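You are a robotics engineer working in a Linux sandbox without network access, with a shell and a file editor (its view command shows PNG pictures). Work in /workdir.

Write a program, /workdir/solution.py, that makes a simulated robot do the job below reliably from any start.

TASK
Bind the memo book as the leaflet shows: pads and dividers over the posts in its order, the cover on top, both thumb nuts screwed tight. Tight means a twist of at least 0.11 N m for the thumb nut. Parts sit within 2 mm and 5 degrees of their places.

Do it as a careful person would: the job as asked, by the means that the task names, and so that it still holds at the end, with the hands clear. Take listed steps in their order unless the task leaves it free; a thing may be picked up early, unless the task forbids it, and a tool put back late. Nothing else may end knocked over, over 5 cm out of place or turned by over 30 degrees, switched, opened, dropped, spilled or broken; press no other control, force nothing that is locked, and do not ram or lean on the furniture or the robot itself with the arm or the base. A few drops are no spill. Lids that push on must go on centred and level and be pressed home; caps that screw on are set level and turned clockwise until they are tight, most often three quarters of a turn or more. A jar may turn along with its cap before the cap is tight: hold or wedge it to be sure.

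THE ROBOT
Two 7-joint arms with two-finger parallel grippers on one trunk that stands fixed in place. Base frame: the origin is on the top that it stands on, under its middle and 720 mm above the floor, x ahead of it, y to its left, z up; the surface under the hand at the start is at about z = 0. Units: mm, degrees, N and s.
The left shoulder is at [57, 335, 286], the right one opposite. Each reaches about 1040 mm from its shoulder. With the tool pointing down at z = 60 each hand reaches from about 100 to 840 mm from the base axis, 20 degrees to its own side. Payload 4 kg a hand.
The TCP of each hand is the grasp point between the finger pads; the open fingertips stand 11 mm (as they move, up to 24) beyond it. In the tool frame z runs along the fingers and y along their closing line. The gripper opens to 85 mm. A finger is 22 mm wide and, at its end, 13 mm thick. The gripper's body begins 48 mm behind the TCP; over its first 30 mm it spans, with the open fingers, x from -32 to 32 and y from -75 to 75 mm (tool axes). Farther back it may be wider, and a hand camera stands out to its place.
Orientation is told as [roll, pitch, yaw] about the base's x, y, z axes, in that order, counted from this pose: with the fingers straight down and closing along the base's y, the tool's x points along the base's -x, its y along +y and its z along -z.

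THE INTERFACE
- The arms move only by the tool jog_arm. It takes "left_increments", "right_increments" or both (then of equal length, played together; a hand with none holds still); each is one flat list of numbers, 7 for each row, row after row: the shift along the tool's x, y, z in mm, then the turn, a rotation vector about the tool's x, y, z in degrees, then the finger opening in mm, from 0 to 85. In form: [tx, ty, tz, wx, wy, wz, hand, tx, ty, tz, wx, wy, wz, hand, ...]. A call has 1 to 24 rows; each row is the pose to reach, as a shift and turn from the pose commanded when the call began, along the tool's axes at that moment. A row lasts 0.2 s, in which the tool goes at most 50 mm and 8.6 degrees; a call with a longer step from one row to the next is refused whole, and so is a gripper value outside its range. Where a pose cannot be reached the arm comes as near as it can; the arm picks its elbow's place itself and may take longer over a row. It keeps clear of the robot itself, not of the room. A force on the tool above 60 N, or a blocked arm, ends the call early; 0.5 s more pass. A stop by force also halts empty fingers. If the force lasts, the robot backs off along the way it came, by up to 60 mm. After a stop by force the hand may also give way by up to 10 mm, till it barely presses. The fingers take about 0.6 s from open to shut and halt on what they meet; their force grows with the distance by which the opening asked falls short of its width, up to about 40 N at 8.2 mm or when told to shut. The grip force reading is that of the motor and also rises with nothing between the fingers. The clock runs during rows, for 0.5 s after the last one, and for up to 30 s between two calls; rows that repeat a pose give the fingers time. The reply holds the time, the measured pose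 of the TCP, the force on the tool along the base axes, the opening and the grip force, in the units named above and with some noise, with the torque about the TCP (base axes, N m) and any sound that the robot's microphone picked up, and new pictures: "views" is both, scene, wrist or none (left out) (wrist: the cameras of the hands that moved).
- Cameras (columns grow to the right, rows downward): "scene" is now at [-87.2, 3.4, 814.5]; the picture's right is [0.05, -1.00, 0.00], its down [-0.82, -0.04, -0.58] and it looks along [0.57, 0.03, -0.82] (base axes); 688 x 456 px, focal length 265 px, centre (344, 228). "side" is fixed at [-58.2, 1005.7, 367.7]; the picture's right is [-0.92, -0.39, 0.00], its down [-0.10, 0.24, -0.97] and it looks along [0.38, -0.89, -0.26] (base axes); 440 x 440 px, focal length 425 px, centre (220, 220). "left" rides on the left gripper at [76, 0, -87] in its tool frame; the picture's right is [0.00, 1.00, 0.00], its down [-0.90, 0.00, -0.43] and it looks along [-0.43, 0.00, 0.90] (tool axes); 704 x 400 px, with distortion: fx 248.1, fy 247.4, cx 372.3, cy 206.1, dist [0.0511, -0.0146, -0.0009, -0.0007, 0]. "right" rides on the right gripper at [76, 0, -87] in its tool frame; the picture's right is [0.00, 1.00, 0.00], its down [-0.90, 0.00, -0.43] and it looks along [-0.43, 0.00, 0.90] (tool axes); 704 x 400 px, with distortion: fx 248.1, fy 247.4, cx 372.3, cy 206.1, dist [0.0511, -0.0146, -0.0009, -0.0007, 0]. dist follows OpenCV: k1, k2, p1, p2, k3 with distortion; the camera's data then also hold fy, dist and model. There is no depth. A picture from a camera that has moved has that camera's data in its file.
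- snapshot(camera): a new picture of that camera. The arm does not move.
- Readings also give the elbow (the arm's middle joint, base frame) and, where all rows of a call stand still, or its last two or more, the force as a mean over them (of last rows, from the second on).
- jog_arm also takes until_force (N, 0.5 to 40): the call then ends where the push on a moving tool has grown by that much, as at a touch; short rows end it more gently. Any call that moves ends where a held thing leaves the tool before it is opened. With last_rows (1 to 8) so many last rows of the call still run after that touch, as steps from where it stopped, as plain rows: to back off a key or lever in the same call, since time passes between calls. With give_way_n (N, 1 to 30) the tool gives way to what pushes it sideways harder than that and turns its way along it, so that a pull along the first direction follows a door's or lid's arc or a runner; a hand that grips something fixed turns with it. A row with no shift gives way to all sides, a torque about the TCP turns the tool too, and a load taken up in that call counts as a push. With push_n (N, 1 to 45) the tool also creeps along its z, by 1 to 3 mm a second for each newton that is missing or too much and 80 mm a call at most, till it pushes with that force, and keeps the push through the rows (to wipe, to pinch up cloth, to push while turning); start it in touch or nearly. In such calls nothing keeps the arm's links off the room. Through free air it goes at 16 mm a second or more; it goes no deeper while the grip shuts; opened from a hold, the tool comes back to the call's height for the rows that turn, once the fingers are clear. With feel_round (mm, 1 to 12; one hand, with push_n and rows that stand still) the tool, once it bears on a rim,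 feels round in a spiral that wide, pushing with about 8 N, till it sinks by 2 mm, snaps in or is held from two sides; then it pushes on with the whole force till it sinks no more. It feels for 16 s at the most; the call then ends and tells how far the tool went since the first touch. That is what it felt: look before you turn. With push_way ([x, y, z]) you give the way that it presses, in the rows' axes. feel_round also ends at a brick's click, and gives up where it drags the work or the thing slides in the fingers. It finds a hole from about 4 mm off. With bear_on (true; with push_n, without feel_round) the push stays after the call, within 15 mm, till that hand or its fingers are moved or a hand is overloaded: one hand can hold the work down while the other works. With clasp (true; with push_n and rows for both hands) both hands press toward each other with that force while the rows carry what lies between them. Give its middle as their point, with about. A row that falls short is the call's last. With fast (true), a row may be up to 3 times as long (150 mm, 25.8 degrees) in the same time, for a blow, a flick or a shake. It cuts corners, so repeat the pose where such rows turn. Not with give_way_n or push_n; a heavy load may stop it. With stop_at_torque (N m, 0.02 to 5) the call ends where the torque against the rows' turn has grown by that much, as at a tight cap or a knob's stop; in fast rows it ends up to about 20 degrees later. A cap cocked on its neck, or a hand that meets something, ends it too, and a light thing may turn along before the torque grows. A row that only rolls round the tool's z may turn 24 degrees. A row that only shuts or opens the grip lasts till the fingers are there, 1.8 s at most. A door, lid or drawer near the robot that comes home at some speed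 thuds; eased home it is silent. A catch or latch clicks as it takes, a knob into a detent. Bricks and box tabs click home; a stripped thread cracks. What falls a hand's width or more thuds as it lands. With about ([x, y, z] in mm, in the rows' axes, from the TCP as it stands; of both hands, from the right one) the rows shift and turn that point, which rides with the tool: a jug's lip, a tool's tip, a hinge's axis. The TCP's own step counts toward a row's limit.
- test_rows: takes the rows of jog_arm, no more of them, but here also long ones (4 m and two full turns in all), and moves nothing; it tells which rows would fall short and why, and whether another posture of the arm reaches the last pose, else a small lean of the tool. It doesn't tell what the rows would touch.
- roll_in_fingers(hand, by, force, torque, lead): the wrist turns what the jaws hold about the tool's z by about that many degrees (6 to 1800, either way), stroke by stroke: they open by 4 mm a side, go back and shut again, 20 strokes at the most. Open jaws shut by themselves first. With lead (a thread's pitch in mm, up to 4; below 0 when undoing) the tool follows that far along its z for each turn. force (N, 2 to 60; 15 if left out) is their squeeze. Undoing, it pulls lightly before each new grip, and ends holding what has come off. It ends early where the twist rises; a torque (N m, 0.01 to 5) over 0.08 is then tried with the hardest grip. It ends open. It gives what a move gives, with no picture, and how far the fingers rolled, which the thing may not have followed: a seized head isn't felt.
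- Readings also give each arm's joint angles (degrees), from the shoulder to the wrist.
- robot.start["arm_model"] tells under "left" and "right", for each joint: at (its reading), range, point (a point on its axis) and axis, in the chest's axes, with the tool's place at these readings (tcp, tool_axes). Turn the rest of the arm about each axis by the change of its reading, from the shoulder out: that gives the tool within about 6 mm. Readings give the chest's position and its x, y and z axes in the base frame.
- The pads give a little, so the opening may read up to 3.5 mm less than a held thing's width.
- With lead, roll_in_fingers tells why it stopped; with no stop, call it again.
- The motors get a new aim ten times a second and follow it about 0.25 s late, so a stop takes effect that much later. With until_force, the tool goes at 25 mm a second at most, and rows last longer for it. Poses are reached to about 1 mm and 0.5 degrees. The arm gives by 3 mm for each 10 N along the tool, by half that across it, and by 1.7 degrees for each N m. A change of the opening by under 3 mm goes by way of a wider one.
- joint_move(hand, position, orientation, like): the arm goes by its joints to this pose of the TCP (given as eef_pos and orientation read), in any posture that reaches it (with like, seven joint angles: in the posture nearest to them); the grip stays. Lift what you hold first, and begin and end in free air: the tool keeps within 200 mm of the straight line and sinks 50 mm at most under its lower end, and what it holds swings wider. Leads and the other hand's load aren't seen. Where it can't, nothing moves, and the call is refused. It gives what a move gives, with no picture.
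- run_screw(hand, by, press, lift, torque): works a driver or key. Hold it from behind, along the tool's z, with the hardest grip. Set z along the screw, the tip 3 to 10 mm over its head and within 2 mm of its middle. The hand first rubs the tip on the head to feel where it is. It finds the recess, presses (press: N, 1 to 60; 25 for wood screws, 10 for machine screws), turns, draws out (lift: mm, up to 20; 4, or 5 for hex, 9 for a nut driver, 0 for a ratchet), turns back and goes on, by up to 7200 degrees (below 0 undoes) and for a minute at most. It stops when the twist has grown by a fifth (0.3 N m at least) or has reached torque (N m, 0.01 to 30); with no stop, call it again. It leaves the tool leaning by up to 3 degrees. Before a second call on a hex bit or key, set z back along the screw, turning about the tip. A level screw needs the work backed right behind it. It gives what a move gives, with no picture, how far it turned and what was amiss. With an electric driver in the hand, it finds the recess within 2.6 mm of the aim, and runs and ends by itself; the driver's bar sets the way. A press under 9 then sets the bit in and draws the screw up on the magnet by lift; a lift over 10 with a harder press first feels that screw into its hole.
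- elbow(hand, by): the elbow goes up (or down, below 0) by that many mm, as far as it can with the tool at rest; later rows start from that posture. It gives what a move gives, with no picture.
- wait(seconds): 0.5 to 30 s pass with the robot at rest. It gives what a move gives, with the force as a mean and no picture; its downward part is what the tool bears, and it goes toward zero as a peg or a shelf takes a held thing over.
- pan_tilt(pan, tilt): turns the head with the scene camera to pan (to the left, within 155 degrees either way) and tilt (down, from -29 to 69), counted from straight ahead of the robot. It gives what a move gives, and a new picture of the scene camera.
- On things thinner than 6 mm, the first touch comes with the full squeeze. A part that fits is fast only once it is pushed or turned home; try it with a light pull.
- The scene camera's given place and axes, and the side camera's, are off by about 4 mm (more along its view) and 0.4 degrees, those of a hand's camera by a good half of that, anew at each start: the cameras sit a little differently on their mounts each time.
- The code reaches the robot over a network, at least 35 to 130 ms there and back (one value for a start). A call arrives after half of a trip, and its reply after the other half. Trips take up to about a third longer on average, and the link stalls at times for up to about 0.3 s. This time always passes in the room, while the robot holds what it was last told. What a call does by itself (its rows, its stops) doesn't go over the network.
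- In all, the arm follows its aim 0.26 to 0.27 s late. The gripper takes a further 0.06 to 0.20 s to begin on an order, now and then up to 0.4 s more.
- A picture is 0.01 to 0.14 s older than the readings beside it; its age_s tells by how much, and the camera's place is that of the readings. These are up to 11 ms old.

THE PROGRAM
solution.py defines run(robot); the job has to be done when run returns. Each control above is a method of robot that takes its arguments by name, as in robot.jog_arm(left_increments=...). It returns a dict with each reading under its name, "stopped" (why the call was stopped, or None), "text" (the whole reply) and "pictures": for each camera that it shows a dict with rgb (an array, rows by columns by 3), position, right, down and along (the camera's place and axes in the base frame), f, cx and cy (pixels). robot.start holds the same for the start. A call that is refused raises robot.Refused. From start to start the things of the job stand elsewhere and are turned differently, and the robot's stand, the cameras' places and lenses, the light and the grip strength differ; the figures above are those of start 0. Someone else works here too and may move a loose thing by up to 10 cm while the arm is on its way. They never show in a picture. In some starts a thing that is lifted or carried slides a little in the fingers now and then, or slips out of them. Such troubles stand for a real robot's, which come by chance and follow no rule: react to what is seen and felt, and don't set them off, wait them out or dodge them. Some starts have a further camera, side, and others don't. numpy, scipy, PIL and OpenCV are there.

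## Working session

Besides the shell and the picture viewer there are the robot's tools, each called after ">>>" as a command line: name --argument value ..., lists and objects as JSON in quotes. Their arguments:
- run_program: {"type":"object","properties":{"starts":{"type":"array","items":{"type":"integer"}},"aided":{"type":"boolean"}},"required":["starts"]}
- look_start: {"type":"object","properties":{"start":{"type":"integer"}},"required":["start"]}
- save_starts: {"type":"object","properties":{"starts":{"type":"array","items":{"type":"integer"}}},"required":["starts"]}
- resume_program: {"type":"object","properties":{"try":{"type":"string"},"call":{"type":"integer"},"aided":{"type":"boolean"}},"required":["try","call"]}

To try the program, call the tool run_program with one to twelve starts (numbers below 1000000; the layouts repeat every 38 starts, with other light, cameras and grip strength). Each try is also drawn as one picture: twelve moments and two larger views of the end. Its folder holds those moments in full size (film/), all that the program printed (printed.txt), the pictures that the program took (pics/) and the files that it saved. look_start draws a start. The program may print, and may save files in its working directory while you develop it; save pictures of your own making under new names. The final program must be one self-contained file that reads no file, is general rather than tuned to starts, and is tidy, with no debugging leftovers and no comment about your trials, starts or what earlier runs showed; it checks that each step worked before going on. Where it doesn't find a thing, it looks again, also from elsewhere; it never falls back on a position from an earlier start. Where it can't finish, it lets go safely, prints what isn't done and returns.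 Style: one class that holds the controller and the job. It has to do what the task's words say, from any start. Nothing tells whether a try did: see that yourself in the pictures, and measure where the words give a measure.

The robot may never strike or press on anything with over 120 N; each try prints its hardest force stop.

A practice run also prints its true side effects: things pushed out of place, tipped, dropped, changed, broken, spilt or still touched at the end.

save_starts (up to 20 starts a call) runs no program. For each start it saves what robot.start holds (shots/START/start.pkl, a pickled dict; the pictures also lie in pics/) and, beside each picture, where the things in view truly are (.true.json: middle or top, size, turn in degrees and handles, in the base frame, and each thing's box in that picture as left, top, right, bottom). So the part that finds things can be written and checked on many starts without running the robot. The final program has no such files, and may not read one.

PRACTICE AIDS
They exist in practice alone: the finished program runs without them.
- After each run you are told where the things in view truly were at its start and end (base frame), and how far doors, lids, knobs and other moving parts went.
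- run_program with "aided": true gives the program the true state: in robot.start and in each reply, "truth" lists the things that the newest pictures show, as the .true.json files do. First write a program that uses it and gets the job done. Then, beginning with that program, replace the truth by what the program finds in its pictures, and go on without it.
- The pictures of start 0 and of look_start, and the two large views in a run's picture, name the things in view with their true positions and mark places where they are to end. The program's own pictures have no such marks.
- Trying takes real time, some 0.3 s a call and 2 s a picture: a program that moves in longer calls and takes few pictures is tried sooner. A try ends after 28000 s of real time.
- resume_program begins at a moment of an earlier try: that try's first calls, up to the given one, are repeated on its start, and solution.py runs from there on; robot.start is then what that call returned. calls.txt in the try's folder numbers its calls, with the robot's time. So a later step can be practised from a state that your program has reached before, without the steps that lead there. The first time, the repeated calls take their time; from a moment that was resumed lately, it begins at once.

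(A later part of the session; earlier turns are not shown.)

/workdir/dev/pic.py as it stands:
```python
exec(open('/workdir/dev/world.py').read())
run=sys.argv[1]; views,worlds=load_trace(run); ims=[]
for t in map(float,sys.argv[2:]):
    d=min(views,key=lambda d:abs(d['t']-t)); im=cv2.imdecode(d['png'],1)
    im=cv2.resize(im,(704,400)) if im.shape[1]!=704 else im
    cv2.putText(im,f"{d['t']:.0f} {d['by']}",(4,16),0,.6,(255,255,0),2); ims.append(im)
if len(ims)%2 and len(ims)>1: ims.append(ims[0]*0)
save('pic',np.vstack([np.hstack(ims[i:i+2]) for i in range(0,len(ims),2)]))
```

```bash
cd /workdir; awk '/DROP/{n=1} n' runs/024_start35/log.txt | sed -E 's/ +/ /g' | cut -c1-200 | head -30; echo; awk '/1601.9.*DROP/{n=1} n' runs/024_start84/log.txt | sed -E 's/ +/ /g' | cut -c1-200 | head -24;  awk '/1498.4.*DROP/{n=1} n' runs/024_start29/log.txt | sed -E 's/ +/ /g' | cut -c1-200 | head -8; ls runs/024_start35 runs/024_start35/pics | head -20
```

```text
 215.9 DROP pink d29 (292.6,2.2,81.1 y-97 t3.0) stack 8.0 [([5.0, 51.0, 38.0], -107.0, 64)]
 215.9 =still_held -> False <292.3,9.1,99.4 y83 t8> F[-0.9 0.3 0.3] w48.1
 215.9 lies_bound left pink
 217.4 fit pink(290.3,-21.4,14.6 y-90 t2.6) s0.07 err[ -4.7 -52.4 -23.4]y17t-61
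 221.1 fit pink(289.5,-19.9,2.1 y-90 t9.3) s0.03 err[ -5.5 -50.9 -35.9]y17t-55
 227.6 fit pink(288.6,-19.3,13.3 y-90 t9.0) s0.23 err[ -6.4 -50.3 -24.7]y17t-55
 227.6 =lies_bound -> False 
 227.6 =thread -> False 
 227.6 search pink
 230.7 =take_in 2items [292.6 2.2 0. ] 220 -> None pink(311.3,34.0,-0.3 y-109 t4.2)s0.55 err[ 16.3 3. -38.3]y-2t-60 nut(319.4,-165.6,7.1 y-0 t0.0)s0.93 err[-0.6 0.4 -0.9]y0t0 nut(323.6,122.8,7.7 y0 t0
 230.7 next move[pink(311.3,34.0,-0.3 y-109 t4.2) s0.55 book=True ['l14.0', 'r14.5', 'r14.9', 'l14.9'] grasp[l<320.3,60.9,21.3 y71 t19> c14.0 u-28 p-20 r-4 o69 b1.4]] 3.4s
 247.5 =take_in 2items [311.3 34. -0.3] 160 -> None nut(323.9,122.7,7.2 y0 t0.0)s0.80 err[-0.1 -0.3 -0.8]y0t0 missing ['pink'] nuts2
 247.5 search pink
 258.9 =take_in 2items [311.3 34. -0. ] 220 -> None green(301.9,318.8,25.9 y167 t0.5)s0.91 err[-0.1 -2.2 1.9]y-0t0 pink(305.7,33.1,2.7 y73 t17.6)s0.47 err[ 10.7 2.1 -35.3]y180t-46 nut(323.5,122.6,7.5 
 258.9 next move[pink(305.7,33.1,2.7 y73 t17.6) s0.47 book=True ['l17.1', 'l17.6', 'r17.8', 'r20.5'] grasp[l<321.5,84.5,20.3 y73 t7> c17.1 u55 p10 r-17 o69 b1.4]] 5.2s
 278.2 =take_in 2items [305.7 33.1 2.7] 160 -> None nut(323.9,122.3,7.2 y0 t0.0)s0.76 err[-0.1 -0.7 -0.8]y0t0 missing ['pink'] nuts2
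 278.2 search pink
 289.3 =take_in 2items [305.7 33.1 0. ] 220 -> None green(301.9,321.9,22.5 y167 t0.6)s0.91 err[-0.1 0.9 -1.5]y0t1 nut(319.8,-166.1,7.9 y0 t0.0)s0.92 err[-0.2 -0.1 -0.1]y0t0 nut(323.5,122.5,7.0 y-0 t0.
 289.3 =take_in 2items [290. -19.8 8. ] 220 -> None green(301.9,321.9,22.5 y167 t0.6)s0.91 err[-0.1 0.9 -1.5]y0t1 nut(319.8,-166.1,7.9 y0 t0.0)s0.92 err[-0.2 -0.1 -0.1]y0t0 nut(323.5,122.6,7.0 y-0 t0.
 310.7 =take_in 2items [305.7 33.1 0. ] 220 -> None pink(304.2,24.1,3.9 y73 t13.2)s0.42 err[ 9.2 -6.9 -34.1]y180t-51 nut(319.6,-166.4,7.5 y-0 t0.0)s0.88 err[-0.4 -0.4 -0.5]y0t0 nut(323.6,122.1,6.9 y0 
 310.7 next move[pink(304.2,24.1,3.9 y73 t13.2) s0.42 book=True ['l7.5', 'l8.0', 'r8.2', 'r9.0'] grasp[l<317.6,60.1,24.4 y-106 t10> c7.5 u39 p-10 r6 o70 b2.8]] 3.8s
 330.9 =take_in 2items [304.2 24.1 3.9] 160 -> None nut(323.9,122.8,7.3 y0 t0.0)s0.70 err[-0.1 -0.2 -0.7]y0t0 missing ['pink'] nuts2
 330.9 search pink
 339.2 =take_in 2items [304.2 24.1 0. ] 220 -> None pink(305.0,31.6,2.2 y73 t17.8)s0.47 err[ 10. 0.6 -35.8]y180t-46 nut(323.3,123.0,7.5 y0 t0.0)s0.75 err[-0.7 0. -0.5]y0t0
 339.2 next move[pink(305.0,31.6,2.2 y73 t17.8) s0.47 book=True [] ] 4.5s
 358.1 =take_in 2items [305. 31.6 2.2] 160 -> None pink(307.7,26.7,8.7 y-109 t31.6)s0.63 err[ 12.7 -4.3 -29.3]y-2t-32 nut(323.2,122.4,7.6 y0 t0.0)s0.79 err[-0.8 -0.6 -0.4]y0t0
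 358.1 next move[pink(307.7,26.7,8.7 y-109 t31.6) s0.63 book=True [] ] 5.1s
 358.1 pick move[pink(307.7,26.7,8.7 y-109 t31.6) s0.63 book=True [] ]
 358.1 =pick -> False 
 358.1 next move[pink(307.7,26.7,8.7 y-109 t31.6) s0.63 book=True [] ] 4.3s

1601.9 DROP nut d72 (316.6,-99.6,82.9 y-2 t0.2) stack 49.0 [([17.0, 41.0, 60.0], -132.0, 0)]
1601.9 =still_held -> False <316.9,-99.7,103.1 y118 t0> F[ 0.2 0.5 -1.1] w12.0
1601.9 =start_nut -> False 
1601.9 search nut
1605.5 =take_in 2items [316.6 -99.6 0. ] 220 -> None nut(480.3,-13.5,10.5 y-0 t90.0)s0.82 err[ 0.3 -0.5 -0.5]y0t-0
1605.5 next move[nut(480.3,-13.5,10.5 y-0 t90.0) s0.82 book=True [] ] 0.3s
1611.8 =take_in 2items [480.3 -13.5 10.5] 160 -> None nut(480.1,-13.2,9.9 y-159 t90.0)s0.77 err[ 0.1 -0.2 -1.1]y0t-0
1611.8 next move[nut(480.1,-13.2,9.9 y-159 t90.0) s0.77 book=True [] ] 0.3s
1616.7 =take_in 2items [480.1 -13.2 9.9] 160 -> None nut(480.4,-13.3,10.1 y120 t90.0)s0.79 err[ 0.4 -0.3 -0.9]y0t-0
1616.7 next move[nut(480.4,-13.3,10.1 y120 t90.0) s0.79 book=True [] ] 0.3s
1616.7 pick move[nut(480.4,-13.3,10.1 y120 t90.0) s0.79 book=True [] ]
1616.7 =pick -> False 
1616.7 next move[nut(480.4,-13.3,10.1 y120 t90.0) s0.79 book=True [] ] 0.3s
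1624.9 =take_in 2items [480.4 -13.3 10.1] 160 -> None nut(480.1,-13.5,10.3 y-78 t90.0)s0.71 err[ 0.1 -0.5 -0.7]y0t-0
1624.9 next move[nut(480.1,-13.5,10.3 y-78 t90.0) s0.71 book=True [] ] 0.3s
1631.7 =take_in 2items [480.1 -13.5 10.3] 160 -> None nut(480.1,-12.6,10.6 y-77 t90.0)s0.81 err[ 0.1 0.4 -0.4]y0t-0
1631.7 next move[nut(480.1,-12.6,10.6 y-77 t90.0) s0.81 book=True [] ] 0.3s
1631.7 pick move[nut(480.1,-12.6,10.6 y-77 t90.0) s0.81 book=True [] ]
1631.7 =pick -> False 
1631.7 next move[nut(480.1,-12.6,10.6 y-77 t90.0) s0.81 book=True [] ] 0.3s
1636.0 =take_in 2items [480.1 -12.6 10.6] 160 -> None nut(480.2,-13.3,10.0 y114 t90.0)s0.71 err[ 0.2 -0.3 -1. ]y0t-0
1636.0 next move[nut(480.2,-13.3,10.0 y114 t90.0) s0.71 book=True [] ] 0.3s
1645.6 =take_in 2items [480.2 -13.3 10. ] 160 -> None nut(479.8,-13.3,9.9 y86 t90.0)s0.70 err[-0.2 -0.3 -1.1]y0t-0
1645.6 next move[nut(479.8,-13.3,9.9 y86 t90.0) s0.70 book=True [] ] 0.3s
1498.4 DROP nut d30 (284.5,156.3,81.7 y-66 t0.3) stack 49.0 [([18.0, 39.0, 60.0], 22.0, 0), ([-16.0, -19.0, 56.0], -108.0, 0)]
1498.4 =still_held -> False <284.4,154.5,100.9 y-96 t0> F[0.9 0.3 0. ] w11.7
1498.4 =start_nut -> False 
1498.4 search nut
1502.2 =take_in 2items [284.5 156.3 0. ] 220 -> None missing [] nuts0
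1502.2 =take_in 2items [289.7 178.8 8. ] 220 -> None missing [] nuts0
1507.9 =take_in 2items [284.5 156.3 0. ] 220 -> None missing [] nuts0
1507.9 =take_in 2items [289.7 178.8 8. ] 220 -> None missing [] nuts0
runs/024_start35:
log.txt
pics
printed.txt
solution.py

runs/024_start35/pics:
000_left.json
000_left.png
000_right.json
000_right.png
000_scene.json
000_scene.png
000_side.json
000_side.png
007_left.json
007_left.png
010_left.json
010_left.png
014_left.json
```

```bash
cd /workdir; export OMP_NUM_THREADS=1 OPENBLAS_NUM_THREADS=1; python dev/pic.py 024_start29 1501 1503 1506 1508; cp v/pic.png v/a.png; python dev/pic.py 024_start84 1606 1680 1700 1750; python -c "
import cv2,numpy as np
cv2.imwrite('/workdir/v/pic.png',np.vstack([cv2.imread('/workdir/v/a.png'),cv2.imread('/workdir/v/pic.png')]))"
```

```text
(no output)
```

View /workdir/v/pic.png

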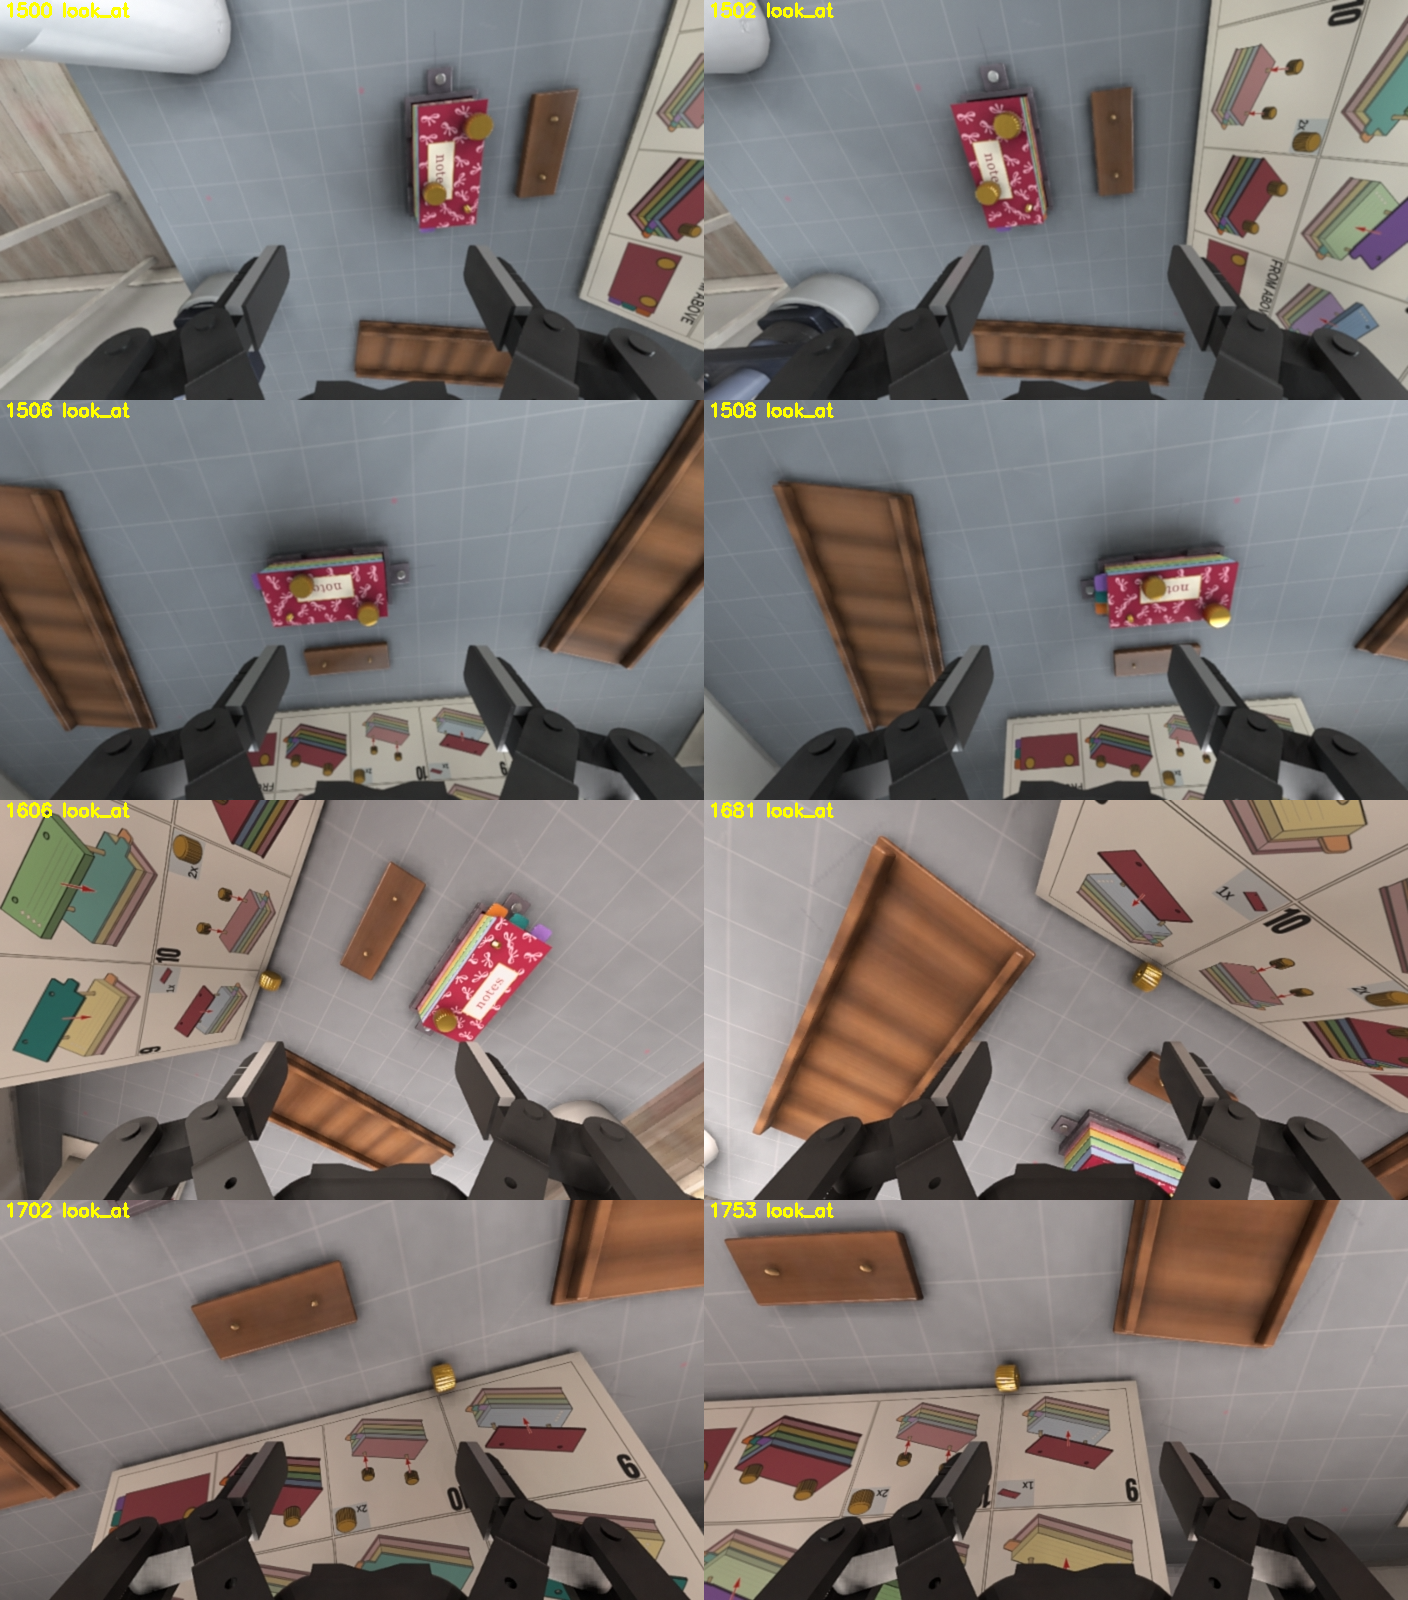

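```bash
cd /workdir; wc -l dev/parts/*.py; cat dev/parts/a_head.py dev/parts/b_geom.py dev/parts/c_cam.py
```

```text
    43 dev/parts/a_head.py
   189 dev/parts/b_geom.py
    38 dev/parts/c_cam.py
   239 dev/parts/d_fit.py
   304 dev/parts/e_find.py
    66 dev/parts/f_leaflet.py
   238 dev/parts/g_grasp.py
   316 dev/parts/m_motion.py
   176 dev/parts/n_world.py
   283 dev/parts/o_pick.py
   204 dev/parts/p_job.py
  2096 total
"""Binds the memo book: threads the pages over the posts in the leaflet's order and screws both nuts tight.

Units are mm, degrees and N. A pose is a 4 x 4 matrix in the base frame. A sheet's frame lies in its middle, with x
along its length, y toward its holes and z out of its face; the book's frame is that of the back cover's face.
"""
import itertools
from types import SimpleNamespace

import cv2
import numpy as np
from scipy import ndimage
from scipy.optimize import least_squares, linear_sum_assignment, linprog
from scipy.spatial.transform import Rotation

HANDS = ("left", "right")
SIDE, OTHER = {"left": 1, "right": -1}, {"left": "right", "right": "left"}
UP = np.array([0.0, 0.0, 1.0])
STILL = np.eye(4)
TOOL_DOWN = np.diag([-1.0, 1.0, -1.0])

PADS = ("pink", "yellow", "green", "blue")
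DIVIDERS = ("orange", "teal", "purple")
PAGES = PADS + DIVIDERS
SHEET_SIZE = {**dict.fromkeys(PADS, (118.0, 56.0, 8.0)), **dict.fromkeys(DIVIDERS, (118.0, 56.0, 2.0)),
              "cover": (120.0, 58.0, 3.0)}
TAB_PLACE = {"orange": 18.0, "teal": 0.0, "purple": -18.0}
HOLES = np.array([[-40.0, 18.0], [40.0, 18.0]])
HOLE_RADIUS = 3.5
BOOK_FACE, POST_TOP, POST_RADIUS, TIP_RADIUS = 8.0, 57.0, 2.5, 1.5
REST_SIZE, NUT_BOARD_SIZE = (330.0, 120.0, 6.0), (110.0, 40.0, 8.0)
NUT_RADIUS, NUT_HEIGHT, THREAD_PITCH = 10.3, 15.0, 0.8
TIGHTEN_TO = 0.16

# Against the table's grey: hue, its spread, weakest and strongest tint, darkest and lightest brightness.
COLOURS = {"pink": (-33, 18, 0.06, 0.33, 0.05, 9), "yellow": (22, 7, 0.08, 0.65, 0.15, 9),
           "green": (62, 30, 0.06, 0.27, 0.0, 9), "blue": (180, 18, 0.06, 0.28, -0.3, 9),
           "orange": (13, 8, 0.15, 1.4, -0.1, 9), "deep orange": (4, 11, 0.55, 1.4, 0.08, 9), "teal": (147, 12, 0.13, 1.4, -9, 9),
           "purple": (-105, 18, 0.14, 0.6, -0.5, 9), "crimson": (-42, 11, 0.3, 1.6, -9, 9),
           "cover": (-36, 18, 0.15, 1.6, -9, 9), "wood": (-3, 5, 0.15, 0.75, -9, 0.2), "brass": (17, 5, 0.45, 1.4, -9, 0.4)}
SHEET_HUES = {"pink": (-31, 20), "yellow": (21, 10), "green": (66, 30), "blue": (180, 24), "orange": (7, 10),
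              "teal": (147, 15), "purple": (-105, 25), "cover": (-38, 25)}
PRINTED_HUES = {"pink": (-48, 12), "yellow": (22, 7), "green": (87, 18), "blue": (-178, 11), "orange": (1, 7),
                "teal": (150, 11), "purple": (-121, 15)}

# ---------------------------------------------------------------------------------------------------------- poses

def turn(vector):
    """Rotation matrix of a rotation vector in degrees."""
    return cv2.Rodrigues(np.radians(np.asarray(vector, float)))[0]


def turn_vector(rotation):
    return Rotation.from_matrix(rotation).as_rotvec(degrees=True)


def frame(position=(0, 0, 0), rotation=np.eye(3)):
    pose = STILL.copy()
    pose[:3, :3], pose[:3, 3] = rotation, position
    return pose


def inverse(pose):
    return frame(-pose[:3, :3].T @ pose[:3, 3], pose[:3, :3].T)


def apply(pose, points):
    return np.asarray(points, float) @ pose[:3, :3].T + pose[:3, 3]


def shifted(pose, shift):
    return frame(pose[:3, 3] + shift, pose[:3, :3])


def step_pose(step):
    """Pose of a shift followed by a rotation vector."""
    return frame(step[:3], turn(step[3:6]))


def pose_gap(a, b):
    """Distance and angle between two poses."""
    return np.linalg.norm(a[:3, 3] - b[:3, 3]), np.linalg.norm(turn_vector(a[:3, :3].T @ b[:3, :3]))


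def unit(vector):
    return vector / np.maximum(np.linalg.norm(vector, axis=-1, keepdims=True), 1e-9)


def wrap(angle):
    return (angle + 180) % 360 - 180


def heading(vector):
    return np.degrees(np.arctan2(vector[1], vector[0]))


def tilt_of(axis):
    return np.degrees(np.arccos(np.clip(abs(axis[2]), 0, 1)))


def tool_pose(position, yaw, pitch=0.0):
    """A tool that points down; a positive pitch raises its camera's side."""
    return frame(position, turn(UP * yaw) @ TOOL_DOWN @ turn([0, pitch, 0]))


def yaw_and_lean(pose):
    """Splits a tool's orientation into its yaw and the rotation vector that leans it from the vertical."""
    axis = np.cross(-UP, pose[:3, 2])
    lean = unit(axis) * np.degrees(np.arctan2(np.linalg.norm(axis), -pose[2, 2]))
    return heading((turn(-lean) @ pose[:3, :3] @ TOOL_DOWN)[:, 0]), lean


def line(start, end, step=45.0, turn_step=8.0):
    """Poses along the straight way from one pose to another, without the first."""
    distance, angle = pose_gap(start, end)
    count = max(1, int(np.ceil(max(distance / step, angle / turn_step))))
    change = turn_vector(start[:3, :3].T @ end[:3, :3])
    return [frame(start[:3, 3] + (end[:3, 3] - start[:3, 3]) * u, start[:3, :3] @ turn(change * u))
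            for u in np.arange(1, count + 1) / count]


def grid(*axes):
    return np.array(list(itertools.product(*axes)), float)


def box(pose, size):
    return pose, np.asarray(size, float) / 2


def box_distance(points, solid):
    """Signed distance of points from a box."""
    pose, half = solid
    beyond = np.abs((points - pose[:3, 3]) @ pose[:3, :3]) - half
    return np.linalg.norm(np.maximum(beyond, 0), axis=-1) + np.minimum(beyond.max(-1), 0)


# -------------------------------------------------------------------------------------------------- arm and hand

def arm_state(model, joints):
    """Tool pose, joint places and joint axes in the base frame."""
    pose, places, axes = model.chest, [], []
    for point, axis, angle in zip(model.points, model.axes, joints - model.at):
        places.append(pose[:3, :3] @ point + pose[:3, 3])
        axes.append(pose[:3, :3] @ axis)
        rotation = turn(axis * angle)
        pose = pose @ frame(point - rotation @ point, rotation)
    return pose @ model.tool, np.array(places), np.array(axes)


def follow(model, joints, target, rounds=2):
    """Joint angles after the smallest joint motion toward a pose, as the arm's controller makes it."""
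    for _ in range(rounds):
        pose, places, axes = arm_state(model, joints)
        jacobian = np.vstack([np.cross(axes, pose[:3, 3] - places).T / 1000, axes.T])
        error = np.r_[(target[:3, 3] - pose[:3, 3]) / 1000, cv2.Rodrigues(target[:3, :3] @ pose[:3, :3].T)[0][:, 0]]
        change = np.degrees(jacobian.T @ np.linalg.solve(jacobian @ jacobian.T + 1e-5 * np.eye(6), error))
        joints = joints + change * min(1.0, 25 / max(np.abs(change).max(), 1e-9))
        if np.abs(change).max() < 1:
            break
    return joints


def wrist_reach(model, tool):
    return np.linalg.norm(tool[:3, 3] - tool[:3, 2] * model.hand_length - model.shoulder)


def within_reach(model, tool):
    return 245 < wrist_reach(model, tool) < model.upper_arm + model.forearm - 8


def upright_posture(model, target):
    """Joint angles that reach a pose with the elbow up, or None where the wrist is out of reach."""
    if not within_reach(model, target):
        return None
    wrist = apply(target, [0, 0, -model.hand_length]) - model.shoulder
    reach, upper, fore = np.linalg.norm(wrist), model.upper_arm, model.forearm
    bend = np.degrees(np.arccos((reach ** 2 - upper ** 2 - fore ** 2) / (2 * upper * fore)))
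    rise = np.degrees(np.arcsin(wrist[2] / reach) + np.arccos((upper ** 2 + reach ** 2 - fore ** 2) / (2 * upper * reach)))
    signs = np.sign(model.axes[[0, 6], 2]) * -1
    joints = np.array([-heading(wrist) * signs[0], 90 - rise, 0, bend, 0, 90 + rise - bend,
                       wrap(180 - yaw_and_lean(target)[0] + heading(wrist)) * signs[1]])
    joints = follow(model, joints, target, 8)
    joints[6] = wrap(joints[6])
    return joints if pose_gap(arm_state(model, joints)[0], target)[0] < 2 else None


def rough_posture(model, target):
    """The upright posture at a pose, or that of one close to it which has been worked out before."""
    cell = (*np.round(target[:3, 3] / 10), *np.round(target[:3, ::2].ravel() * 12))
    if cell not in model.postures:
        model.postures[cell] = upright_posture(model, target)
    return model.postures[cell]


def joint_room(model, joints):
    """Degrees left to the nearest joint limit."""
    return min((joints - model.limits[:, 0]).min(), (model.limits[:, 1] - joints).min())


def fingertip(opening):
    """How far the fingertips stand beyond the TCP."""
    return float(np.interp(opening, [0, 21, 40, 56, 62, 66.5, 70, 78, 85],
                           [24.5, 24.1, 22.4, 19.7, 18.4, 17.3, 16.2, 13.7, 11.0]))


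def hand_spheres(opening):
    """Spheres (x, y, z, radius in the tool frame) that cover the fingers, then the hand with its cameras and the wrist."""
    half, tip = opening / 2, fingertip(opening)
    pairs = [(0, half + 5, tip - 11, 12), (0, half + 12, tip - 36, 16), (0, half + 18, tip - 60, 18),
             (0, half / 2 + 32, -55, 18), (0, half / 2 + 28, -80, 20), (-3, 13, -122, 44), (56, 26, -153, 24)]
    return np.array([(x, y * sign, z, r) for x, y, z, r in pairs for sign in (-1, 1)]
                    + [(0, 0, z, 39) for z in (-85, -160, -185, -210, -235)]
                    + [(0, 0, -265, 47), (0, 0, -310, 55), (78, 0, -102, 22), (-33, 0, -100, 22)], float)


OPEN_HAND, LINK_SPHERES = hand_spheres(85), 9


def arm_spheres(model, joints):
    """Spheres that cover an arm in the base frame: first those of its links, then those of its open hand."""
    tool, places, _ = arm_state(model, joints)
    links = np.vstack([np.linspace(places[1], places[3], 6), np.linspace(places[3], places[5], 5)[1:-1]])
    return np.vstack([np.c_[links, np.full(LINK_SPHERES, 58.0)], np.c_[apply(tool, OPEN_HAND[:, :3]), OPEN_HAND[:, 3]]])


def sphere_gap(first, second):
    return (np.linalg.norm(first[:, None, :3] - second[:, :3], axis=-1) - first[:, None, 3] - second[:, 3]).min()


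def clearance(poses, spheres, solids):
    """The least gap between boxes and spheres that ride on a frame through some poses."""
    centres = np.array([apply(pose, spheres[:, :3]) for pose in poses])
    return min((box_distance(centres, solid) - spheres[:, 3]).min() for solid in solids)

# -------------------------------------------------------------------------------------------------------- cameras

def camera_pose(view):
    return view.tool @ view.mount


def project(view, points, camera=None):
    """Pixels of points in the base frame; those outside of the lens's field come out far outside the picture."""
    camera = camera_pose(view) if camera is None else camera
    local = (np.asarray(points, float) - camera[:3, 3]) @ camera[:3, :3]
    depth = np.maximum(local[..., 2], 1e-3)
    x, y = local[..., 0] / depth, local[..., 1] / depth
    k1, k2, p1, p2, k3 = view.dist
    r2 = np.minimum(x * x + y * y, 3.4)
    radial = 1 + r2 * (k1 + r2 * (k2 + r2 * k3))
    u = view.lens[0, 0] * (x * radial + 2 * p1 * x * y + p2 * (r2 + 2 * x * x)) + view.lens[0, 2]
    v = view.lens[1, 1] * (y * radial + 2 * p2 * x * y + p1 * (r2 + 2 * y * y)) + view.lens[1, 2]
    return np.clip(np.stack([u, v], -1), -2000, 2000)


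def on_level(view, pixels, z):
    """Where the rays of pixels meet the level plane at height z."""
    pixels = np.asarray(pixels, float)
    flat = cv2.undistortPoints(pixels.reshape(-1, 1, 2), view.lens, view.dist)[:, 0]
    camera = camera_pose(view)
    rays = np.c_[flat, np.ones(len(flat))] @ camera[:3, :3].T
    points = camera[:3, 3] + rays * ((z - camera[2, 3]) / np.minimum(rays[:, 2:], -1e-3))
    return points.reshape(pixels.shape[:-1] + (3,))


def sample(image, pixels, smooth=True):
    """Values of an image at pixels, zero outside of it."""
    shape = pixels.shape[:-1]
    flat = pixels.reshape(-1, shape[-1], 2).astype(np.float32)
    values = cv2.remap(image, flat, None, cv2.INTER_LINEAR if smooth else cv2.INTER_NEAREST)
    return values.reshape(shape + image.shape[2:])
```

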